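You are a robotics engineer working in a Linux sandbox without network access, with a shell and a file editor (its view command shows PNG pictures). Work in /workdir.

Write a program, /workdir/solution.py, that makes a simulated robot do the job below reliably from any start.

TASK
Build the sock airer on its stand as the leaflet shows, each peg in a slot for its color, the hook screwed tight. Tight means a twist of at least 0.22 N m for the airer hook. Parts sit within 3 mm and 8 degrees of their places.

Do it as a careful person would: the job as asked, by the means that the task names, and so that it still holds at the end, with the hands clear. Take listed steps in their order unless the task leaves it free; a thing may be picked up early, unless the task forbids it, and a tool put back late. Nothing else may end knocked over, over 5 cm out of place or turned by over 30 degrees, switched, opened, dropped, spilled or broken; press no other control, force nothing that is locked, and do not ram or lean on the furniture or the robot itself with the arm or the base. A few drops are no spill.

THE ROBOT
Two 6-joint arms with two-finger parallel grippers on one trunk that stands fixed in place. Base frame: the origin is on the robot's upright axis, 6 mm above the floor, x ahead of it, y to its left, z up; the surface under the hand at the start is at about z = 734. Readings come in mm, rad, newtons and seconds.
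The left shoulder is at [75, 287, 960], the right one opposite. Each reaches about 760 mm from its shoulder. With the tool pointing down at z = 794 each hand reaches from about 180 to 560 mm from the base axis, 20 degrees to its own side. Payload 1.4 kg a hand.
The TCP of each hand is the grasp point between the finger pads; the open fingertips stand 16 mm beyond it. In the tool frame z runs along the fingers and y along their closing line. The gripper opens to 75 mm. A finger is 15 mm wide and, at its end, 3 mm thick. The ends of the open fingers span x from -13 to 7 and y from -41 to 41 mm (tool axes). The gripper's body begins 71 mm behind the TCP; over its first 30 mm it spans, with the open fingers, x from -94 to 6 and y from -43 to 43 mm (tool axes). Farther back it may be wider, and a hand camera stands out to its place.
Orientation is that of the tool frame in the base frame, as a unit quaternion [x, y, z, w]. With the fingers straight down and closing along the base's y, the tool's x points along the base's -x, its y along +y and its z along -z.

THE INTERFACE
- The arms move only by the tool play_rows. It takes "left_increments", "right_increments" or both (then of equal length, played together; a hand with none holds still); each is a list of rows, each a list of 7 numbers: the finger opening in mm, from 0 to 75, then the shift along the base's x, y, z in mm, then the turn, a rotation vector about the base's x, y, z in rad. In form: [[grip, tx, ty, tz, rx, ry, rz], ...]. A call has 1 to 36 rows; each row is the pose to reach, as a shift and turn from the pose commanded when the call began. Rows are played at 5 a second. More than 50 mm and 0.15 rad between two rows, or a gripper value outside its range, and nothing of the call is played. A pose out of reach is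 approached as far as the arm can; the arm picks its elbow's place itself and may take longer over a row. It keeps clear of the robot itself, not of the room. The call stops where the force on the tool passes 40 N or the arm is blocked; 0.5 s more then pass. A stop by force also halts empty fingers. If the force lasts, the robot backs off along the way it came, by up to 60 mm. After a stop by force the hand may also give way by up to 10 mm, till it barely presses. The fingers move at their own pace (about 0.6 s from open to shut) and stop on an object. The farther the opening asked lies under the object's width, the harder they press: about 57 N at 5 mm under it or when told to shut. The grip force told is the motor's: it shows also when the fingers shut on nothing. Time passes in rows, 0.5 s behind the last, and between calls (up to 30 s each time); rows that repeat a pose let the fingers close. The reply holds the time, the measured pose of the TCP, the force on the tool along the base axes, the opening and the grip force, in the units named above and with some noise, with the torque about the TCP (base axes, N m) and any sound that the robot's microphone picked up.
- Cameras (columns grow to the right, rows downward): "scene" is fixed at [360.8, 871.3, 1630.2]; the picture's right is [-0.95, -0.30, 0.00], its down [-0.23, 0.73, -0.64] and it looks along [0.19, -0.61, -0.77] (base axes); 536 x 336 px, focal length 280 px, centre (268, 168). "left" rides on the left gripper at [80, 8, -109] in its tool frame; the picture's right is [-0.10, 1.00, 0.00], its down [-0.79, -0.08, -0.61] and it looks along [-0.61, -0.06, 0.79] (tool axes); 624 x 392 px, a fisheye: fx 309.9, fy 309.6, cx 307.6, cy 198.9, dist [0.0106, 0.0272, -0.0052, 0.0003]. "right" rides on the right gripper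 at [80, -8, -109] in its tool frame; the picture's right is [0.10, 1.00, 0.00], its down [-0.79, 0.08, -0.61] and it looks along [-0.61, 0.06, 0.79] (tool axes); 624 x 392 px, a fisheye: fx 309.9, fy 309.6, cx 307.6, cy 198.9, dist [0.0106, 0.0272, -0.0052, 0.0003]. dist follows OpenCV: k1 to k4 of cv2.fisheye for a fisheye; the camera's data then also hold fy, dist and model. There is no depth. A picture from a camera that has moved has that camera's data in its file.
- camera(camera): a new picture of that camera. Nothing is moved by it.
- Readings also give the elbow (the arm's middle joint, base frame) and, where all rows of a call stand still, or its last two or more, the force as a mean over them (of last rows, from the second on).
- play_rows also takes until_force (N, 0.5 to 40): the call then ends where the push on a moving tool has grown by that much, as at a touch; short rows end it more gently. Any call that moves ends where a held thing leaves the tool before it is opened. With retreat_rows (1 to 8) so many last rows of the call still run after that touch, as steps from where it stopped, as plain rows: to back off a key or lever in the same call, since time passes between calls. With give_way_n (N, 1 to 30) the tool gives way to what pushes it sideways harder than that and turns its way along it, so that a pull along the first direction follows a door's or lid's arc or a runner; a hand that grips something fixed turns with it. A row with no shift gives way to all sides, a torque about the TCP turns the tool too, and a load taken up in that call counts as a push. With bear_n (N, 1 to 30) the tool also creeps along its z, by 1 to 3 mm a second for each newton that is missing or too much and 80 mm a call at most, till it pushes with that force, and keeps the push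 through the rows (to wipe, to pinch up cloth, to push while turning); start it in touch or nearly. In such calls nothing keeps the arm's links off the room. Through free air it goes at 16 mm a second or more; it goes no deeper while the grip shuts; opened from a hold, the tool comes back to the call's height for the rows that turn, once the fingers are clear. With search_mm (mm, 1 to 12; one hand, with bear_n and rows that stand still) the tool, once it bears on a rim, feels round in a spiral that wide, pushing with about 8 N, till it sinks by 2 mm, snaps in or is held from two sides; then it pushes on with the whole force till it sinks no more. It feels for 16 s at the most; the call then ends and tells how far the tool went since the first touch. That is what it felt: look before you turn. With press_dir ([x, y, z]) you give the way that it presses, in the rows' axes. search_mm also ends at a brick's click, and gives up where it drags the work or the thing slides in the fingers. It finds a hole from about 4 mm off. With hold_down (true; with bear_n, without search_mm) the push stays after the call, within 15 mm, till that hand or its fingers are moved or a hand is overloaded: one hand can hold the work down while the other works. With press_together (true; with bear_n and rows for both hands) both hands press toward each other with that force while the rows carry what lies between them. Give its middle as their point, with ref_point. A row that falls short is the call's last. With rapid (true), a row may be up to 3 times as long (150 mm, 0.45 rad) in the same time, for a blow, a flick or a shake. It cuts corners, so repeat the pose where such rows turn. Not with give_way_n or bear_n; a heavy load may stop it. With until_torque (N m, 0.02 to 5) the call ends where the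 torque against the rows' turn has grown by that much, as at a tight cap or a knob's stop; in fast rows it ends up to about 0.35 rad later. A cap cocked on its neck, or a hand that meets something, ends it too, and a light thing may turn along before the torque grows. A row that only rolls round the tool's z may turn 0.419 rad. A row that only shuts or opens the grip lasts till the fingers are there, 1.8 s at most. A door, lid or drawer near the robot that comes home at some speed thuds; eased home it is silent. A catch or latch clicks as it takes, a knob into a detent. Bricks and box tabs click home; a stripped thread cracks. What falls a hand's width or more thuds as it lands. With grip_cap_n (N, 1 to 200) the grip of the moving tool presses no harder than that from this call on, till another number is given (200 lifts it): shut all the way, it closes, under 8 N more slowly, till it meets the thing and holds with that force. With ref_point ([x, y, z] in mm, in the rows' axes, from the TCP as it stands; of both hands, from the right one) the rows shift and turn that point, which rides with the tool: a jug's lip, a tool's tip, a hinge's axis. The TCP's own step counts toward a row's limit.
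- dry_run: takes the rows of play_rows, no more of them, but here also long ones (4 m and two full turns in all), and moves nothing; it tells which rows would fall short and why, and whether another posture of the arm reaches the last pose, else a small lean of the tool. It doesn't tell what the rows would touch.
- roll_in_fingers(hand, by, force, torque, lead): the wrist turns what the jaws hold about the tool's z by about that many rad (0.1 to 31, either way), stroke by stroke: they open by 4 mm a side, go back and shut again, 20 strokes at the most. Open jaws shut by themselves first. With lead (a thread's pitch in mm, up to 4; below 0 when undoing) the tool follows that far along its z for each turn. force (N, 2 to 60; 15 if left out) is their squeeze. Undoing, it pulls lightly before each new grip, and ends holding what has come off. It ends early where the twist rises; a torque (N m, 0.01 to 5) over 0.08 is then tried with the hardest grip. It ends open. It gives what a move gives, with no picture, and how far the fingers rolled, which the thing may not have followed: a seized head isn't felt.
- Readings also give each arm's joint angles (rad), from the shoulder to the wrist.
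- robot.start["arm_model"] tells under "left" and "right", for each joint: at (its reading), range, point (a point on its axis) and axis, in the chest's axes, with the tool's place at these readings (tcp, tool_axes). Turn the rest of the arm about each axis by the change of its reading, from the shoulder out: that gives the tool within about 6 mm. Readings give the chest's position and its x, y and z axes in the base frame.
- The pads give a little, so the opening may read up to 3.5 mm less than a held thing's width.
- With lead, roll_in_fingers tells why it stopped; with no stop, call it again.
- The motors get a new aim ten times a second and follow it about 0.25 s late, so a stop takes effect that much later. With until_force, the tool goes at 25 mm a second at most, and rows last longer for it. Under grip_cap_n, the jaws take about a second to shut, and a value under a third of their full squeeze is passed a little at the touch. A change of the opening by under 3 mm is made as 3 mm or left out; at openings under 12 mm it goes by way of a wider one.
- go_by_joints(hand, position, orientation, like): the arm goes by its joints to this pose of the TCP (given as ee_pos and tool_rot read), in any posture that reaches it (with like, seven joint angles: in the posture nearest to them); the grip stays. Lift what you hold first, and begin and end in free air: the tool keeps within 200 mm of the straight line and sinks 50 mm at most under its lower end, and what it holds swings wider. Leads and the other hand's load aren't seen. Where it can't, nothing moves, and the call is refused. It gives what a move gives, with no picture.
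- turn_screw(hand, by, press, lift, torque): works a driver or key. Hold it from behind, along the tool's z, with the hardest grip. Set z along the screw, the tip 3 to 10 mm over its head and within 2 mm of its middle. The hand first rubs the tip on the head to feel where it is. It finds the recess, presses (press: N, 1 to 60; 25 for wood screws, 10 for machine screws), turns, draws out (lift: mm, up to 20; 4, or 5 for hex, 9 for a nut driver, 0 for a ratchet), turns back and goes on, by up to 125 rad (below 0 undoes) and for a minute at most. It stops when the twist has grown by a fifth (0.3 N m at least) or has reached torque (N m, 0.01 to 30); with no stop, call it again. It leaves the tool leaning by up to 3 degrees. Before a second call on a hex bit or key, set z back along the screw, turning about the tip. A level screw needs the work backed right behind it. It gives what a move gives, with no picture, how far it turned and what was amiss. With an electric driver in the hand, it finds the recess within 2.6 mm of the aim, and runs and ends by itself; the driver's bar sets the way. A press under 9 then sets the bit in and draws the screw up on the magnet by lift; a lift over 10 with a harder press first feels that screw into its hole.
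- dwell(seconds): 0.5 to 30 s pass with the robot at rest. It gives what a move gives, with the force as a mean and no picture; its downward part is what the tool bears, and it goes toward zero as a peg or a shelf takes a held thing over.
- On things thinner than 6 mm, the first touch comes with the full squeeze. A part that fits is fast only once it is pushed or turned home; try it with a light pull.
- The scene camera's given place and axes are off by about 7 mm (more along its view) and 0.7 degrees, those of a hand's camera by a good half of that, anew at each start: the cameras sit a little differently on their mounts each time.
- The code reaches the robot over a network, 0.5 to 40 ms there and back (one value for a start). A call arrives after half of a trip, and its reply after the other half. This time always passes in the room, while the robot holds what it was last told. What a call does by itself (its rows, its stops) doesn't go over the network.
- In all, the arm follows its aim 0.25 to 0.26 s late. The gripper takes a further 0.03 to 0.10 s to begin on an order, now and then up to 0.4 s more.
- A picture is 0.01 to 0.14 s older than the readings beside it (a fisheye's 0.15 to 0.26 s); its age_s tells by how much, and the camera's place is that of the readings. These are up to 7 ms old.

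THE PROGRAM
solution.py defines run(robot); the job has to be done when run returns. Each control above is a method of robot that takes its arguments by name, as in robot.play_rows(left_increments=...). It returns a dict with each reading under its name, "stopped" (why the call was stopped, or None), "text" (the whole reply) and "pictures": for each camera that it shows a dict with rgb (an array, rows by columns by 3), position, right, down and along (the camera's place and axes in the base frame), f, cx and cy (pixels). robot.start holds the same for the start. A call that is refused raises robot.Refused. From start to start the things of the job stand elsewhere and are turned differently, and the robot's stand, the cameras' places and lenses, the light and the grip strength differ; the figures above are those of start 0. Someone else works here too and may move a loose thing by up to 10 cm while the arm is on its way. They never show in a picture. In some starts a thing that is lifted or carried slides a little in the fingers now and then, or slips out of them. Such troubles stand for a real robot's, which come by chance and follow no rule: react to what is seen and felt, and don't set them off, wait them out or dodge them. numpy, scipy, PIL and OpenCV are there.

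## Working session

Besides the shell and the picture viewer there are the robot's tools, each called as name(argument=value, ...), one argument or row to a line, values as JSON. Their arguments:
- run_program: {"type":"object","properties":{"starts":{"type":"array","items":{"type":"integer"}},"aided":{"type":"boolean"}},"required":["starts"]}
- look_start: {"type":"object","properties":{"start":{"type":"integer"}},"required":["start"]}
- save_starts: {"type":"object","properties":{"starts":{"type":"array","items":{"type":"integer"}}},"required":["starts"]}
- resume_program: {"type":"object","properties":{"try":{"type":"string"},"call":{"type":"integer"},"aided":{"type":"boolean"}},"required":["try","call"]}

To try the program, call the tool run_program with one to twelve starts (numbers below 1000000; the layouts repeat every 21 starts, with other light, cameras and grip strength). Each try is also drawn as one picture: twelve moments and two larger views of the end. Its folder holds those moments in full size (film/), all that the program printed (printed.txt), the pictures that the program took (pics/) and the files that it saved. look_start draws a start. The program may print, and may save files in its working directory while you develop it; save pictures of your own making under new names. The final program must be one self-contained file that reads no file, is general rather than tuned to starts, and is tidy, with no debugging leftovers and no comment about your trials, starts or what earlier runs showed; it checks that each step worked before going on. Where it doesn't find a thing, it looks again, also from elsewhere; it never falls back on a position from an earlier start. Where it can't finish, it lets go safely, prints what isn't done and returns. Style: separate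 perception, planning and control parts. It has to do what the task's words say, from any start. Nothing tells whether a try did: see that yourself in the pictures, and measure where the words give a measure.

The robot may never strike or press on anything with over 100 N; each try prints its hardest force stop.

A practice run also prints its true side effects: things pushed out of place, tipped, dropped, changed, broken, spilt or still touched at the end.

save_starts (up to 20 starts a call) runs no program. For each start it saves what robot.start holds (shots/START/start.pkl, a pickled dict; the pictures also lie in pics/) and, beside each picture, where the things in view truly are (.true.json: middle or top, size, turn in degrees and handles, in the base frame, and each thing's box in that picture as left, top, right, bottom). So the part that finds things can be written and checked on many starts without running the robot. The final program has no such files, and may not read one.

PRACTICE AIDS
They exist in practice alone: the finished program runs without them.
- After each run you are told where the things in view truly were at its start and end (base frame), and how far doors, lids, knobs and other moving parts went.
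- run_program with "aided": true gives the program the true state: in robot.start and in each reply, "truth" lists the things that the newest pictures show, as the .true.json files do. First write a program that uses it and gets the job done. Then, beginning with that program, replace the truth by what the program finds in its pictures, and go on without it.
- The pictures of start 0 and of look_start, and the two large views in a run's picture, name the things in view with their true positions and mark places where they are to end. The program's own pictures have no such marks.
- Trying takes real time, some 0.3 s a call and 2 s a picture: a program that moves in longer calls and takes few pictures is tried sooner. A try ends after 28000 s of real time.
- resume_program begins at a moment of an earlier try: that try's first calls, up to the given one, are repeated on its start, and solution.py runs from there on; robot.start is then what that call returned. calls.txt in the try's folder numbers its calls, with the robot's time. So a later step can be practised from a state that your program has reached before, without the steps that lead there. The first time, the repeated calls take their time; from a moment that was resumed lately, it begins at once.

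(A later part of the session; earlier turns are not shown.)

```bash
cd /workdir && cat dev.py exp.py harness.py && cat src/m_builder.py
```

```text
import glob,pickle,time,sys
def build(parts='abcdefghijklm'):
    return '\n\n'.join(open(f).read().rstrip()+'\n' for f in sorted(glob.glob('/workdir/src/*.py')) if f.split('/')[-1][0] in parts)
import sys
sys.path.insert(0,'/workdir')
from harness import *
globals().update({k:v for k,v in A.__dict__.items() if not k.startswith('_') and k!='run'})
U=np.r_[1,1,1,DEG,DEG,DEG]
def verbose(rob):
    play=Hand.play
    def play2(h,aims,**k):
        t=h.reply['time_s'];r=play(h,aims,**k);log('   play',rob.calls,len(aims),'%.1fs'%(h.reply['time_s']-t),'tool',h.tool[:3,3],'f',h.exerted([0,1,2]),'tw %.2f/%.2f'%(h.twist,-h.reply[h.side+'_ft_torque'][2]),'F',np.array(h.reply[h.side+'_ft_force']),'gap',h.gap,k or '',r or '');return r
    Hand.play=play2
"""development only"""
import sys,os,time,pickle,io,types,glob
os.environ['OMP_NUM_THREADS']='1';os.environ['OPENBLAS_NUM_THREADS']='1'
import numpy as np,cv2
np.set_printoptions(precision=1,suppress=True,linewidth=200)
A=types.ModuleType('airer');sys.modules['airer']=A
for f in sorted(glob.glob('/workdir/src/*.py')): exec(compile(open(f).read(),f,'exec'),A.__dict__)
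SH={'BAR':A.BAR,'SPINE':A.SPINE,'COVER':A.COVER,'STAND':A.STAND,'RACK':A.RACK,'HOOK':A.HOOK,**{'P%d'%k:v for k,v in A.PEGS.items()}}
class Rob:
    def __init__(s,robot,calls=0): s.truth=None;s.r=robot;s.start=robot.start;s.Refused=robot.Refused;s.calls=calls;s.last=robot.start
    def __getattr__(s,n):
        def f(**k):
            s.calls+=1
            if s.calls>3000: raise SystemExit('too many calls')
            r=getattr(s.r,n)(**k)
            if n!='camera': s.last=r
            if n=='camera': s.pic=r['pictures'][k['camera']];s.truth=r.get('truth')
            extra=[l for l in r['text'].split('\n') if not l.startswith(('time_s','left_','right_','chest')) and l.strip() and 'joints allow' not in l and not l.startswith('stops so far')]
            if n!='camera' and (r.get('stopped') or extra): log('  call',s.calls,n,r.get('stopped'),' | '.join(extra)[:300])
            return r
        return f
LOG=open('log.txt','a') if os.getcwd()!='/workdir' else sys.stdout
def log(*a): print(*a,file=LOG,flush=True)
def dump(obj,path,light=False):
    class P(pickle.Pickler):
        def persistent_id(s,o):
            if isinstance(o,A.Shape): return [k for k,v in SH.items() if v is o][0]
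            if isinstance(o,Rob): return 'robot'
            if light and isinstance(o,A.TopView): return 'none'
    P(open(path,'wb')).dump(obj)
def load(path,robot=None):
    class U(pickle.Unpickler):
        def persistent_load(s,k): return robot if k=='robot' else SH.get(k)
    return U(open(path,'rb')).load()
def overlay(W,view,rgb,zoom=2):
    im=cv2.resize(rgb[...,::-1],None,fx=zoom,fy=zoom,interpolation=cv2.INTER_CUBIC);c=W.camera(view);sol={b:W.solid(b) for b in W.bodies}
    for b in W.bodies:
        e=view.picture.predict_edges(c,sol[b],sol.values());s=view.support.get(b)
        col=(0,0,255) if s is None or not s.good else (255,0,255) if isinstance(b.parent,A.Arm) else (0,160,0)
        for p in e.pixel: cv2.circle(im,tuple((((p+0.5)*zoom-0.5)*8).astype(int)),9,col,-1,cv2.LINE_AA,3)
    return im
NAMES={'spine':'airer spine','cross bar':'cross bar','cover strip':'cover strip','peg':'peg','hook':'hook','stand':'stand'}
def versus(W,truth):
    if isinstance(truth,dict): truth=truth.get('things',[])
    out=[];pegs=[]
    for b in W.bodies:
        c=A.apply(W.pose_of(b),W.scale*(b.shape.low+b.shape.high)/2)
        T=[t for t in truth if NAMES.get(b.name,'?') in t['name'] and 'centre' in t]
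        if not T: continue
        t=min(T,key=lambda t:A.norm(c-t['centre']));d=c-t['centre']
        if A.norm(d)>25: continue
        if b.name=='peg' and b.parent is not None and getattr(b.parent,'name','')=='rack': pegs.append(d);continue
        out.append('%s%s%s'%(b.name[:5],'*' if isinstance(b.parent,A.Arm) else '',d))
    return ' '.join(out)+(' rackpegs%s'%np.mean(pegs,0) if pegs else '')
def install(job,rob):
    os.makedirs('dbg',exist_ok=True);look=A.Scout.look;observe=A.Scout.observe;state={}
    def look2(J,h):
        v=look(J,h);W=J.world
        if J.top is not None: dump((W,v.arm,v.posture,dict(rob.pic,truth=rob.truth)),'dbg/%04d.pkl'%rob.calls);state['before']={b:A.inv(W.camera(v))@W.pose_of(b) for b in W.bodies}
        return v
    def observe2(J,h,*bodies,**k):
        r=observe(J,h,*bodies,**k);W=J.world;v=h.view;before=state['before']
        cv2.imwrite('dbg/%04d.jpg'%rob.calls,overlay(W,v,rob.pic['rgb']),[1,88])
        log('  look',rob.calls,v.arm.side[0],'' if r else 'BAD','%.2f'%A.Support.pooled(v.support.values()).share,' '.join('%s%s:%d/%.2f/%d/%.2f d%.1f'%(b.name[:5],'*' if isinstance(b.parent,A.Arm) else '',s.count,s.share,s.cross_count,s.cross_share,A.norm(A.difference(A.inv(W.camera(v))@W.pose_of(b),before[b])[:3])) for b,s in v.support.items() if b in W.bodies and (b in bodies or isinstance(b.parent,A.Arm) or (not s.good and s.count>25 and b.name!='peg'))))
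        if rob.truth: log('    truth',versus(W,rob.truth))
        return r
    A.Scout.look=look2;A.Scout.observe=observe2
A.note=log
def checkpoint(job,rob,name):
    dump((job,rob.calls),'ck_%s.pkl'%name);log('checkpoint',name,'call',rob.calls,'cpu %.0f'%time.process_time())
def begin(robot,cls,ck=None):
    rob=Rob(robot)
    if ck: job,rob.calls=load(ck,rob)
    else: job=cls(rob)
    install(job,rob);return job,rob
# =============================================================================
# The porter: gets a part to where it is wanted, whatever happens on the way.
# =============================================================================

BAR_SEATS = [flat_pose((x, 0, SPINE_HEIGHT), math.pi / 2) for x in (0, -NOTCH_PITCH, NOTCH_PITCH)]
SPINE_SEAT, COVER_SEAT = pose(Z * POST_TOP), pose(Z * (SPINE_HEIGHT + BAR_HEIGHT))
HOOK_SEAT = pose(Z * (SPINE_HEIGHT + BAR_HEIGHT + COVER_HEIGHT))
THREAD_LEAD_IN, PERCH = 3.0, 55.0
TIME_ALLOWED = 3600.0


class Porter(Worker):
    def ghosts(self):
        """The airer's frame as it will stand."""
        world = self.world
        spine = world.placed(self.stand, SPINE_SEAT)
        parts = [(SPINE, np.eye(4)), (COVER, COVER_SEAT)] + [(BAR, seat) for seat in BAR_SEATS]
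        return [(shape, spine @ world.sized(seat), world.scale) for shape, seat in parts]

    def under_airer(self, shape, place):
        points = apply(place, shape_balls(shape, self.world.scale)[:, :3])
        points[:, 2] = self.world.table + POST_TOP + SPINE_HEIGHT
        return Space(0, self.ghosts(), fixtures=()).box_distances(points).min() < 30

    def room_around(self, body, solids=()):
        """For each cell of the table, how far it is from the rim, from other bodies and from the hull of these solids."""
        world, top, free = self.world, self.top, self.table_top.copy()
        for other in world.bodies:
            if other is not body and (other.parent is None or other in self.pegs):
                free &= ~top.footprint(*world.solid(other))
        if solids:
            free &= ~top.region(np.vstack([apply(t, shape_balls(shape, scale)[:, :3]) for shape, t, scale in solids]))
        return cv2.distanceTransform(free.astype(np.uint8), cv2.DIST_L2, 5) * top.CELL

    # ----- stations

    def source(self, body):
        place = self.world.pose_of(body)
        upright = place[2, 2] > UPRIGHT
        depth = PEG_REACH * self.world.scale if upright and body in self.pegs else np.clip(body.local[2, 3] - 20, 0, 35)
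        return Station(body.parent, body.local, place, depth, play=HOOK_PLAY if upright and body is self.hook else JAW_PLAY, body=body)

    def seats(self, parent, local, depth, yaws=(0, math.pi)):
        turned = [local @ flat_pose((0, 0, 0), yaw) for yaw in yaws]
        return [Station(parent, one, self.world.placed(parent, one), depth * self.world.scale, rest=one) for one in turned]

    def cover_seats(self, parent, spine):
        """A cover that can't be put on at one go is laid on the bars beside its seat, where it can be taken anew in any way."""
        seats = self.seats(parent, spine @ COVER_SEAT, STUD_TOP - COVER_SEAT[2, 3])
        for offset in (-PERCH, PERCH) if self.cover.parent is not self.spine else ():
            seats += [replace(seat, cost=REGRASP_COST + 3) for seat in self.seats(parent, spine @ shifted(COVER_SEAT, Y * offset), 0)]
        return seats

    def slot_seats(self, parent, slot):
        """A peg may be let go before it is right down; it stays there and can be pressed home."""
        seats = self.seats(parent, slot, PEG_REACH)
        for seat, height in itertools.product(seats[:], (8, 16, 25, 34)):
            local = shifted(seat.rest, Z * height)
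            seats.append(Station(parent, local, self.world.placed(parent, local), seat.depth - height, 2 + height / 30, rest=seat.rest))
        return seats

    def spare_slots(self):
        """Only the rack's: a peg that is pulled out of the airer lifts that off its stand."""
        return [seat for slot, _ in RACK_SLOTS if not self.peg_in(self.rack, pose(slot)) for seat in self.seats(self.rack, pose(slot), PEG_REACH)]

    def stud_seats(self, parent, spine):
        """The hook is started on the stud with as long a turn as can be."""
        seats = []
        for turn in (175, 135, 100, 70):
            for seat in self.seats(parent, spine @ pose(Z * (STUD_TOP - THREAD_LEAD_IN)), THREAD_LEAD_IN, np.arange(0, 360, 15) * DEG):
                seat.turn, seat.cost, seat.play = turn * DEG, (175 - turn) / 50, HOOK_PLAY
                seats.append(seat)
        return seats

    def stops(self, body, attitudes, count=200):
        """Free places on the table, away from where the airer stands."""
        world = self.world
        attitudes = [resting(body.shape, world.scale, r, np.zeros(2)) for r in attitudes]
        found = free_places(self.top, self.room_around(body, self.ghosts()), shape_balls(body.shape, world.scale), attitudes, self.hands, count)
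        play = HOOK_PLAY if body is self.hook and attitudes[0][2, 2] > UPRIGHT else JAW_PLAY
        return [Station(None, local, world.placed(None, local), play=play,
                        cost=0.03 * max(0, 45 - left) + norm((local - world.pose_of(body))[:2, 3]) / 800) for local, left in found]

    def standing_stops(self, up):
        """Places where the lying hook can be stood up; it may be let go leaning a little."""
        stops = self.stops(self.hook, [rot(unit(np.cross(up, Z)) * lean * DEG) for lean in (0, -8, 8, -15, 15)], 600)
        for stop in stops:
            stop.cost += 15 * (1 - stop.local[2, 2])
            stop.righted = self.world.placed(None, settled(HOOK, self.world.scale, stop.local))
        return stops

    # ----- routes

    def plan(self, sources, goals, aside=False):
        """The legs that take one of the sources' bodies to a goal. With `aside`, the last leg has to wait until the frame stands."""
        world, body, arms = self.world, sources[0].body, list(self.hands)
        holder = self.hands.get(body.parent)
        attitude = (holder.taken_from if holder else sources[0].place)[:3, :3]
        upright = attitude[2, 2] > UPRIGHT
        grasps = Grasps.of(pinches_of(body.shape, world.scale, attitude[2]) + ([holder.grasp] if holder else []),
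                           [] if upright else pinches_of(body.shape, world.scale, Z))
        without = [body] if all(source.body is body for source in sources) else []
        space, later = self.space(without), self.space(without, self.ghosts()) if aside else None
        waiting = [replace(source, cost=source.cost + 3 * OVERHANG_COST * self.under_airer(body.shape, source.place))
                   for source in sources if not holder] if aside else sources
        cost, legs = plan_route(arms, grasps, later or space, waiting, goals)
        if cost > REGRASP_COST + 1 and not (holder and legs):
            stops = self.spare_slots() if body in self.pegs else []
            if body is self.hook and not upright:
                stops += self.standing_stops(attitude[2])
            if not (body in self.pegs and upright):
                stops += self.stops(body, [settled(body.shape, world.scale, pose(r=attitude))[:3, :3]])
            cost, legs = min((cost, legs), plan_route(arms, grasps, space, sources, goals, stops, later), key=lambda route: route[0])
            if not legs and isinstance(body.parent, Body):
                cost, legs = plan_route(arms, grasps, space, sources, goals, stops, reserve=0.5)
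        note('route', body.name, '%.1f' % cost, [(leg.arm.side, '%.0f' % np.degrees(np.arccos(-leg.grasp[2, 2])), 'w%.0f' % leg.width, leg.grasp[:3, 3], leg.goal.place[:3, 3], leg.goal.cost) for leg in legs])
        return legs

    def slide(self, body, goals, aside):
        """Pushes a part that no hand can take toward the nearest place where one can."""
        source, room = self.source(body), self.room_around(body)
        routes = push_routes(list(self.hands), self.space([body]), self.world.solid(body), lambda points: room[self.top.cells(points)])
        if not routes:
            raise Stuck(f'no hand gets at the {body.name}')
        options = [replace(source, place=place, cost=cost, push=push) for cost, place, push in routes]
        push = next((leg.source for leg in self.plan(options, goals, aside)), options[0]).push
        note('push', push.contact, push.way, push.touch[0].side)
        self.shove(body, push)

    def advance(self, bodies, goals, aside=False):
        """Moves one of the bodies one leg toward a goal. Returns it if it has got there or, with `aside`, can wait where it is."""
        astray = [body for body in bodies if not self.knows(body) or isinstance(body.parent, Arm) or body.local[2, 2] < 0.99]
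        bodies = sorted(astray, key=self.knows)[-1:] or bodies
        self.find(bodies[0])
        goals = goals()
        legs = self.plan([self.source(body) for body in bodies], goals, aside)
        if not legs:
            if isinstance(bodies[0].parent, Arm):
                self.set_down(self.hands[bodies[0].parent])
            elif bodies[0].parent:
                raise Stuck(f'no hand gets the {bodies[0].name} to its place')
            else:
                self.slide(bodies[0], goals, aside)
            return None
        if aside and len(legs) == 1:
            return bodies[0]
        hand, body, goal = self.hands[legs[0].arm], legs[0].source.body, legs[0].goal
        if not hand.held:
            hand.taken_from = legs[0].source.place
            with self.attempt_at(legs[0].source.place @ legs[0].grasp):
                self.take(hand, legs[0])
            if not plan_route([hand.arm], Grasps.of([hand.grasp]), self.space(), [self.source(body)], [goal])[1]:
                goal = next((leg.goal for leg in self.plan([self.source(body)], goals, aside)), goal)
        self.deliver(hand, goal)
        return body if goal in goals else None

    def deliver(self, hand, goal):
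        with self.attempt_at(goal.place @ hand.hold):
            self.put(hand, goal)
            self.let_go(hand, goal)

    @contextlib.contextmanager
    def attempt_at(self, tool):
        try:
            yield
        except Trouble:
            self.mishaps.append(tool)
            raise

    def set_down(self, hand):
        """Lays what a hand holds on the table, as it comes."""
        world, body = self.world, hand.held
        attitudes = [rot(Y * pitch * DEG) @ DOWN @ body.local[:3, :3] for pitch in range(-50, 21, 10)]
        stops = self.stops(body, attitudes, 400)
        for stop in stops:
            stop.cost += apply(stop.local, body.shape.bounds.mean((0, 1)))[2] / 10
        legs = plan_route([hand.arm], Grasps.of([hand.grasp]), self.space(), [self.source(body)], stops)[1]
        if not legs:
            raise Stuck(f'there is no room to put the {body.name} down')
        self.deliver(hand, legs[0].goal)

    def insist(self, step, tries=12):
        """Repeats a step until it returns something."""
        reason = 'it takes too many moves'
        for attempt in range(tries):
            if attempt > 1 and max(hand.reply['time_s'] for hand in self.hands.values()) > TIME_ALLOWED:
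                raise OutOfTime(f'time is up and {reason}')
            try:
                result = step()
                if result:
                    return result
            except (Trouble, self.robot.Refused) as trouble:
                reason = trouble
                print(f'Trying again: {trouble}')
                self.back_off()
        raise Stuck(reason)

    def back_off(self):
        for hand in set(self.hands.values()) - self.parked:
            if self.space().clearance(hand.tool, self.balls(hand)) < 20:
                with contextlib.suppress(Trouble, self.robot.Refused):
                    hand.rise(HOVER + 8)


# =============================================================================
# The builder: the leaflet's steps.
# =============================================================================

class Builder(Porter):
    def clear_site(self):
        """Moves the loose parts to where they can be taken from once the frame stands over the table."""
        def bar_seats():
            return [one for seat in BAR_SEATS for one in self.seats(self.stand, SPINE_SEAT @ seat, STUD_TOP - seat[2, 3])]

        waiting = [(self.hook, lambda: self.stud_seats(self.stand, SPINE_SEAT)), *((bar, bar_seats) for bar in self.bars),
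                   (self.cover, lambda: self.cover_seats(self.stand, SPINE_SEAT))]
        for body, goals in 2 * waiting:
            with contextlib.suppress(Stuck):
                self.insist(lambda: self.advance([body], goals, aside=True), 7)
            self.empty_hands()

    def fit_spine(self):
        self.insist(lambda: self.advance([self.spine], lambda: self.seats(self.stand, SPINE_SEAT, POST_PIN_TOP - POST_TOP)))

    def fit_bars(self):
        bars = list(self.bars)
        for seat, top in zip(BAR_SEATS, (STUD_TOP, SIDE_PIN_TOP, SIDE_PIN_TOP)):
            bars.remove(self.insist(lambda: self.advance(bars, lambda: self.seats(self.spine, seat, top - SPINE_HEIGHT))))

    def fit_cover(self):
        cover = self.cover
        self.insist(lambda: self.advance([cover], lambda: self.cover_seats(self.spine, np.eye(4))) and abs(cover.local[1, 3]) < PERCH / 2)

    def screw_hook(self):
        world, hook = self.world, self.hook
        if not (self.knows(hook) and hook.parent is self.spine or self.advance([hook], lambda: self.stud_seats(self.spine, np.eye(4)))):
            return False
        plan = plan_strokes(list(self.hands), self.space([hook]), world.placed(self.spine, HOOK_SEAT)[:3, 3] + 2 * Z, world.scale)
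        if not plan:
            raise Stuck('no hand can turn the hook')
        note('strokes', plan[0].side, np.degrees(np.arccos(-plan[1][2, 2])), np.degrees(plan[3:]))
        hand = self.hands[plan[0]]
        try:
            tight = any(self.stroke(hand, *plan[1:]) for _ in range(25))
        finally:
            hand.rise(HOVER + 8)
            self.confirm(hand, hook)
        return tight and hook.local[2, 3] - HOOK_SEAT[2, 3] < SEAT_TOLERANCE

    def fit_hook(self):
        self.insist(self.screw_hook)

    def fill_slot(self, parent, slot, pegs):
        """Does the next thing that it takes to get one of the pegs right down into a slot. Returns the peg once it is."""
        for peg in pegs:
            self.find(peg)
        peg = self.peg_in(parent, slot)
        if not peg or self.pride(peg) > PEG_REACH - LOOSE_LENGTH:
            self.advance([peg] if peg else pegs, lambda: self.slot_seats(parent, slot))
        elif self.pride(peg) > SEAT_TOLERANCE:
            self.press_home(peg)
        else:
            return peg
        return None

    def fit_pegs(self, colour):
        """Fills the slots of one colour from the back to the front, so that no peg stands in the way of the next."""
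        def order(entry):
            x, y, _ = (inv(self.bench()) @ self.world.placed(*entry[:2]))[:3, 3]
            return 0.2 * abs(x) - y

        slots = [entry[:2] for entry in sorted(self.slots(), key=order) if entry[2] == colour]
        spare = [peg for peg in self.pegs if peg.shape is PEGS[colour]]
        for slot in slots:
            spare = [peg for peg in spare if not any(self.peg_in(*one) is peg for one in slots)]
            pegs = [self.peg_in(*slot)] if self.peg_in(*slot) else spare
            try:
                if pegs:
                    self.insist(lambda: self.fill_slot(*slot, pegs), 16)
            except Stuck as reason:
                print(f'Leaving a slot for later: {reason}')
                self.empty_hands()
                spare = [peg for peg in spare if self.knows(peg) and peg.parent is self.rack]

    def open_slots(self):
        """Looks the airer over, and counts the slots without a peg of their colour right down."""
        world = self.world
        self.shake_frame()
        views = [view for x in (-80, 80) for view in self.look_around(apply(self.bench(), (x, 0, POST_TOP + STUD_TOP)), 3)]
        for peg in self.pegs:
            if self.knows(peg) and peg.parent and peg.root is self.stand:
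                parent, slot = peg.parent, self.slot_of(peg)
                world.lose(peg)
                self.find_in_slot(peg, parent, slot, views)
                note('inspected', self.knows(peg), peg.local[:3, 3])
        pegs = [(self.peg_in(parent, slot), colour) for parent, slot, colour in self.slots() if colour]
        return sum(not peg or peg.shape is not PEGS[colour] or self.pride(peg) > SEAT_TOLERANCE for peg, colour in pegs)

    def make_good(self):
        for attempt in range(3):
            count = self.open_slots()
            if not count:
                return
            for colour in PEGS if attempt < 2 else ():
                self.fit_pegs(colour)
        raise Stuck(f'{count} of the slots lack their peg')

    def empty_hands(self):
        for hand in self.hands.values():
            self.insist(lambda: not hand.held or self.set_down(hand), 4)

    def withdraw(self):
        self.empty_hands()
        for hand in self.hands.values():
            self.insist(lambda: self.park(hand) or True, 3)

    def steps(self):
        return [('looking round', lambda: self.insist(lambda: self.survey() or True, 3)),
                ('clearing the site', self.clear_site), ('the spine on the stand', self.fit_spine),
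                ('the cross bars', self.fit_bars), ('the cover strip', self.fit_cover), ('the hook screwed tight', self.fit_hook),
                ('the yellow pegs', lambda: self.fit_pegs(YELLOW)), ('the blue pegs', lambda: self.fit_pegs(BLUE)),
                ('the red pegs', lambda: self.fit_pegs(RED)), ('every peg seen in its slot', self.make_good)]


def run(robot):
    builder = Builder(robot)
    steps = builder.steps()
    try:
        while steps:
            steps[0][1]()
            print(f'Done: {steps.pop(0)[0]}')
    except Exception as reason:  # whatever it is, the hands still have to let go and clear
        note(__import__('traceback').format_exc())
        print(f'Not done, as {reason}: ' + ', '.join(name for name, _ in steps))
    try:
        builder.withdraw()
    except (Stuck, OutOfTime) as reason:
        print(f'The hands are not clear, as {reason}')
```

```bash
cd /workdir && cat src/l_worker.py
```

```text
# =============================================================================
# The worker: takes, puts, slides and turns one part, looking before and after each step.
# =============================================================================

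SLIP = sigmas(2, 0.3, 2, 0.7, 2.5, 0.7)
SLIPS = [pose((x, 0, z), rot(Y * pitch * DEG)) for x, z, pitch in np.c_[grid((0, -6, 6, -13, 13), (0, 6, -6), (0, -9, 9, -20, 20)),
                                                                      grid([0], [0], [*range(30, 100, 10), *range(-90, -20, 10)])].T]
KNOB_SLIPS = [pose((0.8 * way, 0, 0.6 * way)) for way in (-4, 4, -8, 8, -12, 12)]  # its outline shows only those across the line of sight
ON_STUD = sigmas(0.2, 0.2, 0.8, 0.4, 0.4, 0.5)
FRAME_PLAY = {SPINE: sigmas(0.5, 0.5, 0.7, 1.2, 0.6, 0.5), BAR: sigmas(0.3, 0.3, 0.3, 0.3, 0.6, 1.0), COVER: sigmas(0.3, 0.3, 0.3, 0.3, 0.2, 0.4)}
SQUEEZE, SLIP_PIXELS = 8.0, 1.0
SEAT_TOLERANCE = 2.5
LOOSE_LENGTH = 16.0  # of a peg, that goes into a slot before the fit gets snug
TIGHT_TWIST = 0.45


class Worker(Scout):
    def looseness(self, body):
        """How a body may have shifted since it was last touched."""
        if isinstance(body.parent, Arm):
            return np.sqrt(np.kron(np.eye(2), body.local[:3, :3] ** 2) @ SLIP ** 2)
        return body.sigma / 4

    def expect(self, hand, body, share=None):
        """Looks whether a body still lies where it was. Where little of it shows, this share of its edges will do."""
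        self.world.loosen(body, self.looseness(body))
        if not self.observe(hand, body):
            support = hand.view.support.get(body, Support())
            if not share or support.share < share and support.count > 20:
                self.world.lose(body)
                raise Trouble(f'the {body.name} is not where it was')

    def check_grip(self, hand, toward=None):
        """Looks how the part sits in the fingers now, and at the body that it is to go on."""
        world, body = self.world, hand.held
        self.observe(hand, *filter(None, [toward]))
        view, before = hand.view, world.save()
        edges = view.picture.predict_edges(world.camera(view), world.solid(body), [world.solid(body)])
        still = self.try_place(body, hand.arm, hand.first_hold, self.looseness(body), [view])
        if not still.good:
            world.restore(before)
            places = [(0, hand.arm, slip @ hand.first_hold, self.looseness(body)) for slip in (KNOB_SLIPS if body is self.hook else SLIPS)]
            self.adopt_best(body, places, [view], least=still.share + 0.3)
        moved = np.abs(world.residuals(view, body, edges)[0]).max(initial=0)
        note('    grip', still.good, '%.1f px' % moved, difference(body.local, hand.first_hold) / np.r_[1, 1, 1, DEG, DEG, DEG], '%.2f' % still.share)
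        if moved < SLIP_PIXELS:
            world.restore(before)
        elif moved > 6 * SLIP_PIXELS:
            hand.first_hold = body.local

    def shake_frame(self):
        """Allows for the play in the frame after it has been touched."""
        for body in filter(self.knows, self.strips):
            if body.root is self.stand:
                self.world.loosen(body, FRAME_PLAY[body.shape])

    def take(self, hand, leg):
        world, source = self.world, leg.source
        body = source.body

        def target(height=0.0):
            return shifted(world.pose_of(body) @ leg.grasp, Z * height)

        hand.grip = min(FULL_GAP, leg.width + source.play)
        self.go(hand, hand.arm.readings_for(target(HOVER + 8)))
        self.expect(hand, body, 0.35 if body.parent else None)
        hand.move_to(target(14))
        hand.settle(target(14), 1.5, 3)
        hand.nudge(difference(target(1), hand.tool), 7)
        self.expect(hand, body, 0.3)
        if not hand.settle(target(), 1.0):
            raise Trouble(f'the fingers did not get round the {body.name}')
        hand.set_grip(leg.width - SQUEEZE)
        if abs(hand.gap - leg.width + 1) > 4:
            hand.set_grip(leg.width + source.play)
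            raise Trouble(f'the {body.name} is not between the fingers')
        off = difference(inv(hand.tool) @ target(), np.eye(4)) * (1, 0, 1, 0, 1, 0)
        world.attach(body, hand.arm, nudged(np.eye(4), off) @ inv(leg.grasp), np.zeros(6))
        hand.held, hand.held_width, hand.planned, hand.first_hold = body, hand.gap, leg.grasp, body.local
        hand.rise(source.lift)
        self.check_grip(hand)

    def look_past(self, hand, goal):
        """Looks at a goal from both sides, where the held part hides less of it."""
        tool = self.over(hand, goal, goal.lift)
        for side in (1, -1):
            q = hand.arm.readings_for(shifted(tool, side * 50 * tool[:3, 1] + 10 * Z))
            if hand.arm.slack(q) > 0.03 and self.space().clearance(hand.arm.true_tool(q), self.balls(hand)) > 12:
                self.go(hand, q)
                self.check_grip(hand, goal.parent)

    def over(self, hand, goal, height=0.0):
        """The tool's pose that holds its part so high over a goal."""
        return shifted(self.world.placed(goal.parent, goal.local), Z * height) @ hand.hold

    def lower(self, hand, goal, push, enough=0.0):
        foot = apply(hand.held.local, Z * hand.held.shape.low[2] * self.world.scale)
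        return hand.lower(self.over(hand, goal), foot, goal.depth, push, enough)

    def put(self, hand, goal):
        body = hand.held
        finish = self.lay_down if not goal.parent else self.start_thread if goal.turn else self.plug_in if body in self.pegs else self.set_on_pins
        for attempt in range(4):
            if goal.parent and (attempt or body.shape in (SPINE, COVER)):
                self.look_past(hand, goal)
            self.go(hand, hand.arm.readings_for(self.over(hand, goal, goal.lift)))
            self.check_grip(hand, goal.parent)
            hand.move_to(self.over(hand, goal, goal.depth + 10))
            if goal.parent:
                self.check_grip(hand, goal.parent)
                if all(other is body for other in hand.view.support):
                    raise Trouble(f'the place for the {body.name} is not in sight')
            if finish(hand, goal):
                return
            hand.press(0.0)
            hand.move_to(self.over(hand, goal, goal.lift), -1.0)
            self.shake_frame()
        raise Trouble(f'the {body.name} does not go into its place')

    def lay_down(self, hand, goal):
        left = self.lower(hand, goal, 3.0)
        hand.press(1.5)
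        self.check_grip(hand)
        note('left %.1f' % left, 'off', difference(self.world.pose_of(hand.held), goal.place) / np.r_[1, 1, 1, DEG, DEG, DEG])
        return hand.tool[2, 3] < self.over(hand, goal, 6 if hand.held in self.strips else 12)[2, 3]

    def set_on_pins(self, hand, goal):
        left, before = self.lower(hand, goal, 6.0), np.inf
        while SEAT_TOLERANCE < left < before - 4:
            note('blocked %.1f' % left)
            self.check_grip(hand)
            hand.rub(self.over(hand, goal), 2.0, 5.0)
            hand.press(3.0)
            left, before = self.lower(hand, goal, 8.0), left
        hand.press(1.5)
        self.check_grip(hand)
        note('left %.1f' % left, 'off', difference(self.world.pose_of(hand.held), goal.place) / np.r_[1, 1, 1, DEG, DEG, DEG])
        return hand.tool[2, 3] < self.over(hand, goal, SEAT_TOLERANCE)[2, 3]

    def plug_in(self, hand, goal):
        def enters():
            hand.move_to(self.over(hand, goal, goal.depth - LOOSE_LENGTH), 0.5, 4.0)
            note('entry %.1f' % (hand.tool - self.over(hand, goal, goal.depth))[2, 3], (hand.tool - self.over(hand, goal))[:2, 3])
            return hand.tool[2, 3] < self.over(hand, goal, goal.depth - 0.55 * LOOSE_LENGTH)[2, 3]

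        self.lower(hand, goal, 2.5, goal.depth - 2)
        if not enters():
            hand.rub(self.over(hand, goal), 1.2, 3.5)
            if not enters():
                return False
        cap_to_slot = (self.world.placed(goal.parent, goal.local) - self.over(hand, goal) @ hand.held.local)[:3, 3]
        part_way = goal.local is not goal.rest
        home = shifted(self.over(hand, goal), cap_to_slot / (1 + part_way))
        try:
            hand.push_home(home, goal.depth - LOOSE_LENGTH, part_way)
            note('left %.1f at %.1f N' % ((hand.tool - home)[2, 3], hand.push))
        except Trouble:
            if not hand.held:
                raise
        hand.press(1.0)
        return (hand.tool - home)[2, 3] < goal.depth - LOOSE_LENGTH

    def start_thread(self, hand, goal):
        self.lower(hand, goal, 3.0)
        hand.rub(self.over(hand, goal), 1.5, 2.0)
        note('rubbed', (hand.tool - self.over(hand, goal))[:3, 3])
        self.turn_knob(hand, goal.turn, 3.0)
        hand.press(1.5)
        note('turned', (self.world.pose_of(hand.held) - goal.place)[:3, 3])
        return hand.is_caught()

    def let_go(self, hand, goal):
        world, body = self.world, hand.held
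        local, hand.held = world.local_to(goal.parent, world.pose_of(body)), None
        if goal.turn:
            world.attach(body, goal.parent, flat_pose(goal.local[:3, 3], yaw_of(local)), ON_STUD)
        elif goal.parent:
            world.attach(body, goal.parent, goal.rest, SEATED if goal.depth else ON_TABLE)
        else:
            world.attach(body, None, settled(body.shape, world.scale, local), ON_TABLE if body in self.strips else ROLLED_ABOUT)
        hand.set_grip(hand.held_width + goal.play)
        hand.rise(HOVER + 8)
        self.confirm(hand, body)

    def confirm(self, hand, body):
        """Looks whether a part that was let go lies where it should; a peg may stand proud of its slot."""
        def shows_in(views):
            return self.adopt_best(body, [(0, *place)], views) if slot is None else self.find_in_slot(body, place[0], slot, views)

        world, point, place = self.world, self.world.pose_of(body)[:3, 3], (body.parent, body.local, body.sigma)
        slot = self.slot_of(body) if body in self.pegs and body.parent else None
        if body.root is self.stand:
            self.shake_frame()
        self.observe(hand, *filter(None, [body.parent]), without=body)
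        world.lose(body)
        if not (shows_in([hand.view]) or shows_in(self.look_around(point, 2))):
            raise Trouble(f'the {body.name} did not stay where it was put')
        note('seat', difference(body.local, place[1]) / np.r_[1, 1, 1, DEG, DEG, DEG])

    def touch(self, body, arm, tool, push):
        """Sets shut fingers down on or beside a body, and returns the hand."""
        hand, local = self.hands[arm], inv(self.world.pose_of(body)) @ tool
        hand.grip = 0.0
        self.go(hand, arm.readings_for(shifted(tool, Z * HOVER)))
        self.expect(hand, body, 0.45)
        hand.lower(pose((self.world.pose_of(body) @ local)[:3, 3], tool[:3, :3]), Z * TIP_REACH, 0, push)
        return hand

    def shove(self, body, push):
        """Pushes a part over the table with the fingertips, and looks where it has got to."""
        world = self.world
        self.mishaps.append(push.touch[1])
        on_table = apply(push.touch[1], Z * TIP_REACH)[2] < world.table + 10
        hand = self.touch(body, *push.touch, 2.5 * on_table)
        end = shifted(hand.tool, (push.contact + push.way - apply(hand.tool, Z * TIP_REACH)) * (1, 1, 0))
        hand.move_to(end, 2.0 * on_table, 7.0)
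        hand.move_to(shifted(end, Z * HOVER - 8 * unit(push.way)))
        world.attach(body, None, world.local_to(None, push.place), body.sigma)
        views = self.look_around(push.place[:3, 3], 3, 260)
        world.lose(body)
        self.search([body], views)
        note('shoved', self.knows(body) and difference(world.pose_of(body), push.place) / np.r_[1, 1, 1, DEG, DEG, DEG])

    def press_home(self, peg):
        way = -Z * self.pride(peg)
        plan = plan_touch(list(self.hands), self.space([peg]), [apply(self.world.pose_of(peg), Z * CAP[2] * self.world.scale)], way)
        if not plan:
            raise Stuck('no hand can press the peg home')
        hand = self.touch(peg, *plan, 4.0)
        hand.push_home(shifted(hand.tool, -Z * self.pride(peg)), PEG_REACH)
        hand.press(0.0)
        hand.rise(HOVER + 8)
        self.confirm(hand, peg)

    # ----- the hook on its stud

    def arc(self, tool, angle, step):
        """Poses of a tool that goes clockwise round the stud."""
        axis = pose(apply(self.world.pose_of(self.spine), Z * STUD_TOP))
        return [axis @ flat_pose((0, 0, 0), -a) @ inv(axis) @ tool for a in np.linspace(0, angle, 2 + int(abs(angle) / step))[1:]]

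    def turn_knob(self, hand, angle, push):
        """Turns the held knob clockwise until it resists; returns the angle that is left."""
        start = hand.tool
        hand.glide(self.arc(start, angle, 0.04), push, until_torque=0.2)
        return wrap(angle + yaw_of(hand.tool @ inv(start)) - 2) + 2

    def withstands(self, hand, twist):
        """Twists the held knob so hard, again and again; tells whether it stops giving way."""
        hand.glide([hand.tool], 1.0, -twist)
        for _ in range(4):
            start = hand.tool
            hand.glide([start], 1.0, -twist)
            note('   gave %.2f' % (yaw_of(hand.tool @ inv(start)) / DEG), hand.twist)
            if abs(yaw_of(hand.tool @ inv(start))) < 0.4 * DEG and -hand.twist > 0.8 * twist:
                return True
        return False

    def sight_hook(self, hand):
        """Looks how far down the hook is and which way its loop faces."""
        world, hook = self.world, self.hook
        self.observe(hand, without=hook)
        turned = [hook.local @ flat_pose((0, 0, 0), yaw * DEG) for yaw in range(-30, 31, 2)]
        contrast = Sight.of(world, hand.view, world.bodies).wire_contrast([world.placed(self.spine, t) for t in turned], world.scale)
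        best = turned[np.argmax(contrast - 0.02 * np.linspace(-1, 1, len(turned)) ** 2)]
        note('   loop', np.argmax(contrast) * 2 - 30, '%.2f' % contrast.max(), 'z %.1f' % hook.local[2, 3])
        return self.adopt_best(hook, [(0, self.spine, flat_pose(Z * best[2, 3], yaw_of(best)), ON_STUD)], [hand.view])

    def stroke(self, hand, grasp, width, low, high):
        """Takes the knob at a yaw up to `high`, with the loop between the pads, and turns it to `low`. Tells whether it is tight."""
        world, hook = self.world, self.hook

        def target(yaw, height):
            return flat_pose(world.pose_of(hook)[:3, 3] + Z * height, yaw) @ grasp

        yaws = np.arange(high, low + 0.35, -0.02)
        yaw = yaws[np.argmax(np.abs(wrap(yaws - yaw_of(world.pose_of(hook)), math.pi)) < 42 * DEG)]
        hand.grip = width + HOOK_PLAY
        now = (low + high) / 2 + wrap(yaw_of(hand.tool @ inv(grasp)) - (low + high) / 2)
        if norm(difference(hand.tool, target(now, 0))) < 12:
            hand.glide(self.arc(target(now, 4), now - yaw, 0.1))
        else:
            self.go(hand, hand.arm.readings_for(target(yaw, HOVER)))
            self.sight_hook(hand)
            hand.move_to(target(yaw, 4))
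        self.sight_hook(hand)
        hand.settle(target(yaw, 1.5), 1.3, 4)
        hand.set_grip(width - SQUEEZE)
        if hand.gap < width - 5:
            hand.set_grip(width + HOOK_PLAY)
            raise Trouble('the knob is not between the fingers')
        left, tight = yaw - low, False
        for _ in range(8):
            left = self.turn_knob(hand, left, 2.0)
            tight = (hand.reply['stopped'] or -hand.twist > 0.3) and self.withstands(hand, TIGHT_TWIST)
            if tight or left < 0.25:
                break
        hand.press(0.5)
        hook.local = hook.local @ flat_pose((0, 0, 0), yaw_of(hand.tool @ inv(grasp)) - yaw)
        hand.set_grip(width + HOOK_PLAY)
        return tight
```

```bash
cd /workdir && cat dry3.sh l2.sh lg.sh && cat src/k_scout.py
```

```text
#!/bin/bash
# dry3.sh K...   two at a time
printf "%s\n" "$@" | xargs -P2 -I{} sh -c 'QUIET=1 timeout 500 python3 t46.py {} > v/dry{}.txt 2>&1'; for k in "$@"; do cat v/dry$k.txt; done | sed 's/pe\([0-9]\)/\1/g' | cut -c1-330
#!/bin/bash
# notes only, plus BAD looks
/workdir/lg.sh $1 ${2:-0} ${3:-99999} ${4:-150} | grep -v "^ play\|^ truth\|^ grip True [0-3]\.\|^ gave\|^ loop" | awk '$1!="look" || $4=="BAD"'
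#!/bin/bash
# lg.sh run from to
f=$(ls -d /workdir/runs/$1*|head -1)/log.txt
awk -v a=${2:-0} -v b=${3:-99999} '{ if ($1=="play"||$1=="look"||$1=="call") n=$2; if (n>=a && n<=b) print }' $f | sed 's/  */ /g; s/\[ /[/g; s/array//g; s/ \]/]/g' | cut -c1-${4:-190}
# =============================================================================
# The scout: moves the cameras about and keeps the model of the world up to date.
# =============================================================================

TABLE_GUESS = 734.0
UNSEEN_HEIGHT = 115.0
WORK_RADIUS = 800.0
SURE_CAPS = 12  # fewer of the rack's caps may match its pattern in a wrong way
ON_TABLE = sigmas(4, 4, 0.15, 0.2, 0.05, 1.5)
ROLLED_ABOUT = sigmas(2, 2, 2, 3, 5, 8)
IN_SLOT = sigmas(0.6, 0.6, 0.15, 0.8, 0.8, 1.5)
SEATED = sigmas(0.5, 0.5, 1.0, 1.0, 1.0, 1.5)
PROUD = sigmas(2, 1.5, 3, 4, 6, 4)
ANYHOW = sigmas(5, 5, 5, 12, 6, 6)
RINGS_OF_VIEWS = (({'left': (-45, -15, 15, 45, 75, 105), 'right': (35, 5, -25, -55)}, 330, 1040, 10),
                  ({'left': (90, 65, 40, 15, -10, -35), 'right': (25, 0, -25, -50)}, 500, 1010, 28))


class Scout:
    def __init__(self, robot):
        self.robot = robot
        self.world = world = World(robot.start, TABLE_GUESS)
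        self.hands = {world.arms[side]: Hand(robot, world, side) for side in HANDS}
        self.rack, self.stand = world.declare('rack', RACK), world.declare('stand', STAND)
        self.spine, self.cover, self.hook = (world.declare(*what) for what in (('spine', SPINE), ('cover strip', COVER), ('hook', HOOK)))
        self.bars = [world.declare('cross bar', BAR) for _ in range(3)]
        self.pegs = [world.declare('peg', PEGS[colour]) for _, colour in RACK_SLOTS]
        self.strips = [self.cover, self.spine, *self.bars]
        self.parked, self.mishaps = set(), []
        self.top = self.table_top = None
        self.blank = world.save()

    # ----- what is where

    def knows(self, body):
        return body in self.world.bodies

    def slots(self):
        """Every slot that can take a peg now: its parent, its pose there, and the colour that belongs in it."""
        slots = [(self.rack, pose(slot), None) for slot, _ in RACK_SLOTS]
        for side in (-1, 1) if self.hook.parent is self.spine else ():
            slots += [(bar, pose((side * x, 0, BAR_HEIGHT)), colour) for bar in self.bars for x, colour in ((INNER_SLOT, YELLOW), (OUTER_SLOT, BLUE))]
            slots.append((self.spine, pose((side * END_SLOT, 0, SPINE_HEIGHT)), RED))
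        return slots

    def peg_in(self, parent, slot):
        return next((peg for peg in filter(self.knows, self.pegs) if peg.parent is parent and norm((peg.local - slot)[:2, 3]) < 22), None)

    def slot_of(self, peg):
        return min((slot for parent, slot, _ in self.slots() if parent is peg.parent), key=lambda slot: norm((peg.local - slot)[:2, 3]))

    def pride(self, peg):
        """How far a peg stands proud of its slot."""
        return (peg.local - self.slot_of(peg))[2, 3]

    def bench(self):
        """The stand's pose, turned so that its y points away from the robot."""
        t = self.world.pose_of(self.stand)
        return t if t[:2, 1] @ t[:2, 3] > 0 else t @ flat_pose((0, 0, 0), math.pi)

    # ----- getting about

    def easel(self):
        """A box for the leaflet, which leans back behind the stand and behind whatever lies there."""
        bench, foot = self.bench(), 175.0
        for shape, t, scale in (self.world.solid(body) for body in self.world.bodies if body.parent is None):
            points = apply(inv(bench) @ t, shape_balls(shape, scale)[:, :3])
            foot = max(foot, points[np.abs(points[:, 0]) < 330, 1].max(initial=0) + 25)
        return bench @ pose((0, foot, 0), rot(-X * 25 * DEG)) @ pose((0, 100, 200)), np.array([300.0, 100.0, 200.0])

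    def space(self, without=(), extra=()):
        world = self.world
        solids = [world.solid(body) for body in world.bodies if body not in without and not isinstance(body.root.parent, Arm)]
        if not self.knows(self.stand):
            return Space(world.table + UNSEEN_HEIGHT, solids)
        return Space(world.table, [*solids, *extra], (TRUNK, self.easel()), self.mishaps)

    def balls(self, hand):
        balls = gripper_balls(max(hand.gap, hand.grip), hand.arm.sign)
        if hand.held:
            balls = np.r_[balls, carried(shape_balls(hand.held.shape, self.world.scale), hand.held.local)]
        return balls

    def go(self, hand, q):
        self.make_room_for(hand)
        self.travel(hand, q)

    def travel(self, hand, q):
        way = find_way(hand.arm, hand.q, q, self.space(), self.balls(hand))
        if not way:
            raise Trouble('there is no free way')
        hand.travel(way)

    def park(self, hand):
        if hand not in self.parked:
            self.travel(hand, posture_at(hand.arm, 65 * DEG, 270, 1030, 8 * DEG))
            self.parked.add(hand)

    def make_room_for(self, hand):
        for other in self.hands.values():
            if other is not hand:
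                self.park(other)
        self.parked.discard(hand)

    def look(self, hand):
        view = hand.look()
        self.world.arrive(view)
        return view

    def observe(self, hand, *bodies, without=None):
        """Fits the model to a new picture; tells whether these bodies show as they should."""
        world, view = self.world, self.look(hand)
        before = best = world.save()
        best_share, supports = 0.35, {}
        for reaches in ((7, 3.5, 2), (16, 9, 4, 2), (36, 24, 14, 7, 3.5, 2)):
            view.support = {}
            if reaches[0] > 20:
                world.doubt(view.arm)
            world.fit(view, [body for body in world.bodies if body not in (hand.held, without)], reaches)
            share = Support.pooled(view.support.values()).share
            share += 0.1 * (all(view.support.get(body, Support()).good for body in bodies) - 1)
            if share > best_share + 0.05:
                best, best_share, supports = world.save(), share, view.support
            world.restore(before)
            if best_share > 0.72 and all(supports.get(body, Support()).good for body in bodies):
                break
        world.restore(best)
        view.support, hand.view = supports, view
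        return all(supports.get(body, Support()).good for body in bodies)

    def look_from(self, hand, q):
        self.go(hand, q)
        return self.look(hand)

    def look_at(self, hand, point, distance, roll=None):
        space, balls = self.space(), self.balls(hand)
        for q in viewpoints(hand.arm, hand.lens, point, distance, roll):
            if space.clearance(hand.arm.true_tool(q), balls) > 30:
                return self.look_from(hand, q)
        return None

    def look_around(self, point, count, distance=220):
        """Views of a point from places that lie well apart."""
        world, space, options, views = self.world, self.space(), [], []
        solids = [world.solid(body) for body in world.bodies]
        for hand in self.hands.values():
            postures = viewpoints(hand.arm, hand.lens, point, distance)
            for q in postures[::1 + len(postures) // 200]:
                tool = hand.arm.true_tool(q)
                away = apply(tool, hand.arm.mount()[:3, 3]) - point
                if space.clearance(tool, self.balls(hand)) > 35 and tool[2, 3] > world.table + UNSEEN_HEIGHT:
                    hidden = (cast(solids, point + away, unit(ring(20, 0, 5) - away))[0] < norm(away) - 30).mean()
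                    options.append((norm(away) / distance + 2 * hidden, hand, q, unit(away)))
        chosen = []
        for _ in range(min(count, len(options))):
            chosen.append(min(options, key=lambda one: one[0] + 5 * sum(max(0, 0.75 - norm(one[3] - other[3])) for other in chosen)))
        for _, hand, q, _ in sorted(chosen, key=lambda one: one[1] in self.parked):
            hand.grip = hand.grip if hand.held else FULL_GAP
            self.go(hand, q)
            self.observe(hand)
            views.append(hand.view)
        return views

    # ----- the first look round

    def sight_rack(self, view):
        """Fits the model to the pattern of caps if enough of it shows. Returns the rack's rough place if any of it does."""
        world = self.world
        found = view and find_rack(view.picture, world.camera(view), world.table)
        if not found:
            return None
        place, caps, pixels = found
        if len(caps) >= SURE_CAPS:
            if not self.knows(self.rack):
                world.attach(self.rack, None, place, sigmas(40, 40, 0.15, 0.05, 0.05, 10))
                for peg, (slot, _) in zip(self.pegs, RACK_SLOTS):
                    world.attach(peg, self.rack, pose(slot), IN_SLOT)
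            world.fit_points(view, self.rack, caps, pixels, 2.0)
            world.fit(view)
        return apply(world.placed(None, place), Z * RACK_SIZE[2])

    def seek_rack(self, views):
        more = (self.look_from(hand, posture_at(hand.arm, azimuth * DEG, 320, 1030, 15 * DEG))
                for azimuth in (-15, -45, 15, 45) for hand in self.hands.values())
        for view in itertools.chain(views, more):
            hint = self.sight_rack(view)
            if hint is not None and not self.knows(self.rack):
                self.sight_rack(self.look_at(self.hands[view.arm], hint, 330))
            if self.knows(self.rack):
                return
        raise Trouble('the peg rack is not in sight')

    def calibrate(self):
        """Learns each arm's errors from its own fingers and from the rack, seen in several postures."""
        world, hands = self.world, list(self.hands.values())[::-1]
        world.restore(self.blank)
        views = [self.look(hand) for hand in hands]
        for view in views:
            world.fit_fingers(view)
        self.seek_rack(views)
        for hand in hands:
            for roll, distance in ((0, 330), (-80, 250), (-35, 360), (35, 240), (80, 310)):
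                view = self.look_at(hand, apply(world.pose_of(self.rack), Z * RACK_SIZE[2]), distance, roll * DEG)
                if view:
                    self.sight_rack(view)
                    views.append(view)
        return views

    def sweep(self, azimuths, radius, height, pitch):
        views = []
        for hand in self.hands.values():
            for azimuth in azimuths[hand.side]:
                views.append(self.look_from(hand, posture_at(hand.arm, azimuth * DEG, radius, height, pitch * DEG)))
                self.world.fit(views[-1])
        return views

    def survey(self):
        world, loose = self.world, [*self.strips, self.hook]
        views = self.calibrate()
        for ring_of_views in RINGS_OF_VIEWS:
            views += self.sweep(*ring_of_views)
            self.search([self.stand], views)
            if self.knows(self.stand):
                self.search(loose, views)
                world.start_over()
                for view in views[:2]:
                    world.fit_fingers(view)
                for view in views:
                    world.arrive(view)
                    world.fit(view)
                self.search(loose, views)
                if all(map(self.knows, loose)):
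                    break
        if not self.knows(self.stand):
            raise Trouble('the stand is not in sight')
        world.anchor(self.stand)
        self.map_table(views, loose)
        for hand in self.hands.values():
            self.polish(hand)

    def polish(self, hand):
        """Looks at the stand from the postures in which the arm's model is least sure."""
        world, arm = self.world, hand.arm
        options = viewpoints(arm, hand.lens, apply(world.pose_of(self.stand), Z * POST_TOP / 2), 170, least_elbow=0.45)
        options = options[np.linspace(0, len(options) - 1, min(len(options), 150)).astype(int)]
        options = options[self.space().clearance(arm.true_tool(options), self.balls(hand)) > 45]
        for _ in range(min(len(options), 3)):
            note('unsure', max(world.uncertainty(arm, q) for q in options))
            self.go(hand, max(options, key=lambda q: world.uncertainty(arm, q)))
            self.observe(hand)

    def map_table(self, views, loose):
        """Finds the part of the table that things can be put on: it looks bare and lies about the kit."""
        world, bench = self.world, self.bench()
        self.top = TopView([Sight.of(world, view, loose) for view in views], world.table + 5)
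        for body in filter(self.knows, loose):
            self.top.cover_up(*world.solid(body))
        kit = np.vstack([apply(t, shape_balls(shape, scale)[:, :3]) for shape, t, scale in map(world.solid, world.bodies)])
        kit = apply(inv(bench), kit)
        about = self.top.region(apply(bench, corners(kit.min(0) - (200, 60, 0), np.maximum(kit.max(0) + (200, 15, 0), 130))))
        _, patches = cv2.connectedComponents((about & (cv2.blur(self.top.maps[None], (3, 3)) > 0.45)).astype(np.uint8))
        self.table_top = patches == np.bincount(patches[patches > 0]).argmax()

    # ----- finding what has no place

    def best_views(self, body, views, count=3):
        world = self.world
        solid, solids = world.solid(body), [world.solid(other) for other in world.bodies]

        def worth(view):
            camera = world.camera(view)
            away = camera[:3, 3] - solid[1][:3, 3]
            return len(view.picture.predict_edges(camera, solid, solids).point) * away[2] / norm(away) ** 2

        return sorted(views, key=worth)[::-1][:count]

    def try_place(self, body, parent, local, sigma, views):
        """Puts a body at a supposed place and tells how well the pictures bear that out."""
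        world = self.world
        world.attach(body, parent, local, sigma)
        supports = []
        for view in self.best_views(body, views):
            world.arrive(view)
            world.fit(view, [body])
            supports.append(view.support.pop(body, Support()))
        return Support.pooled(supports)

    def adopt_best(self, body, candidates, views, least=-np.inf, enough=np.inf):
        """Of (score, parent, pose, sigma) candidates, keeps the best that the pictures bear out."""
        world = self.world
        before = best = world.save()
        best_score = least
        for score, *place in candidates:
            support = self.try_place(body, *place, views)
            if support.good and score + support.share > best_score:
                best_score, best = score + support.share, world.save()
            world.restore(before)
            if best_score >= enough:
                break
        world.restore(best)
        return best is not before

    def find_in_slot(self, peg, parent, slot, views):
        """Looks whether a peg is in a slot, and if it is right down or stands proud."""
        world = self.world
        solids = [world.solid(body) for body in world.bodies]
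        places = [slot @ pose(r=rot(Y * lean * DEG)) @ pose(Z * height) for height in (0, *range(6, 55, 5))
                  for lean in (0, -12, 12)[:1 + 2 * (height > 20)]]
        placed = [world.placed(parent, place) for place in places]
        scores = sum((Sight.of(world, view, world.bodies).coverage(solids, peg.shape, placed, world.scale) for view in views), np.zeros(len(places)))
        return self.adopt_best(peg, [(scores[k] / scores.max() - 0.1 * (k > 0), parent, places[k], PROUD if k else SEATED)
                                     for k in np.argsort(-scores)[:4] if scores[k] > max(0.7 * scores.max(), 20)], views)

    def search(self, bodies, views):
        world, top = self.world, None
        bodies = [body for body in bodies if not self.knows(body)]
        sights = [Sight.of(world, view) for view in views] if bodies else []
        for body in bodies:
            if body is self.hook:
                for spot, witnesses in spots_of(sights, world.table + 14, GREEN, (15, 40)):
                    if norm(spot - self.bench()[:3, 3]) < WORK_RADIUS and self.adopt_best(body, (
                            (score, None, place, ROLLED_ABOUT) for score, place in hook_poses(spot, witnesses, world.table, world.scale)), views):
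                        break
            elif body in self.pegs:
                for parent, slot, _ in self.slots():
                    if norm(world.placed(parent, slot)[:2, 3] - body.last_place[:2]) < 22 and not self.peg_in(parent, slot):
                        self.find_in_slot(body, parent, slot, views)
            else:
                top = top or TopView(sights, world.table + 8)
                places = top.matches(body.shape.material[0], *(world.scale * (body.shape.high - body.shape.low)[:2]))
                if self.adopt_best(body, ((0, None, place, ON_TABLE) for place in places), views, enough=0):
                    top.cover_up(*world.solid(body))

    def placing(self, body, t):
        """The parent, pose and sigma for a body that has been made out at this pose."""
        world = self.world
        if body.shape in (BAR, COVER) and t[2, 2] < 0:
            t = t @ pose(Z * body.shape.high[2] * world.scale, rot(X * math.pi))
        for parent, slot, _ in self.slots() if body in self.pegs and t[2, 2] > UPRIGHT else ():
            mouth = apply(inv(t), world.placed(parent, slot)[:3, 3])
            if norm(mouth[:2]) < 7 and -PEG_REACH < mouth[2] < 6:
                return parent, world.local_to(parent, t), PROUD
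        return None, world.local_to(None, t), ANYHOW

    def track_down(self, body, views):
        """Takes a closer look at each trace of a body that may lie anyhow and on anything."""
        world, area = self.world, self.top.region(self.top.xy[self.table_top])
        for trace in Traces(world, views, body.shape, self.top, area).clouds()[:3]:
            near = self.look_around(trace.mean(0), 4, 200 + 100 * (body in self.strips))
            traces = Traces(world, near, body.shape, self.top, area)
            cloud = next((cloud for cloud in traces.clouds() if np.linalg.norm(cloud - trace.mean(0), axis=1).min() < 60), trace)
            if body is self.hook:
                spot = cloud.mean(0)
                floor, witnesses = max(world.table, spot[2] - KNOB_RADIUS), [(Sight.of(world, view, world.bodies), spot) for view in near]
                found = [(score, shifted(t, Z * floor)) for score, t in hook_poses(spot, witnesses, floor, world.scale)]
            else:
                found = traces.poses(cloud)
            note('trace', len(trace), trace.mean(0), len(cloud), [('%.2f' % score, t[:3, 3], t[2, :3]) for score, t in found])
            if self.adopt_best(body, [(score, *self.placing(body, t)) for score, t in found], near):
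                return

    def find(self, body):
        """Looks for a body that has no place: first where it was last, then all over the table."""
        views, rings = [], list(RINGS_OF_VIEWS)
        while not self.knows(body):
            if not views and body.last_place is not None:
                views = self.look_around(np.r_[body.last_place[:2], self.world.table + 30], 4, 280)
            elif rings:
                views += self.sweep(*rings.pop(0))
            else:
                raise Stuck(f'the {body.name} is not to be found')
            views = views or self.sweep(*rings.pop(0))
            self.search([body], views)
            if not self.knows(body):
                self.track_down(body, views)
```

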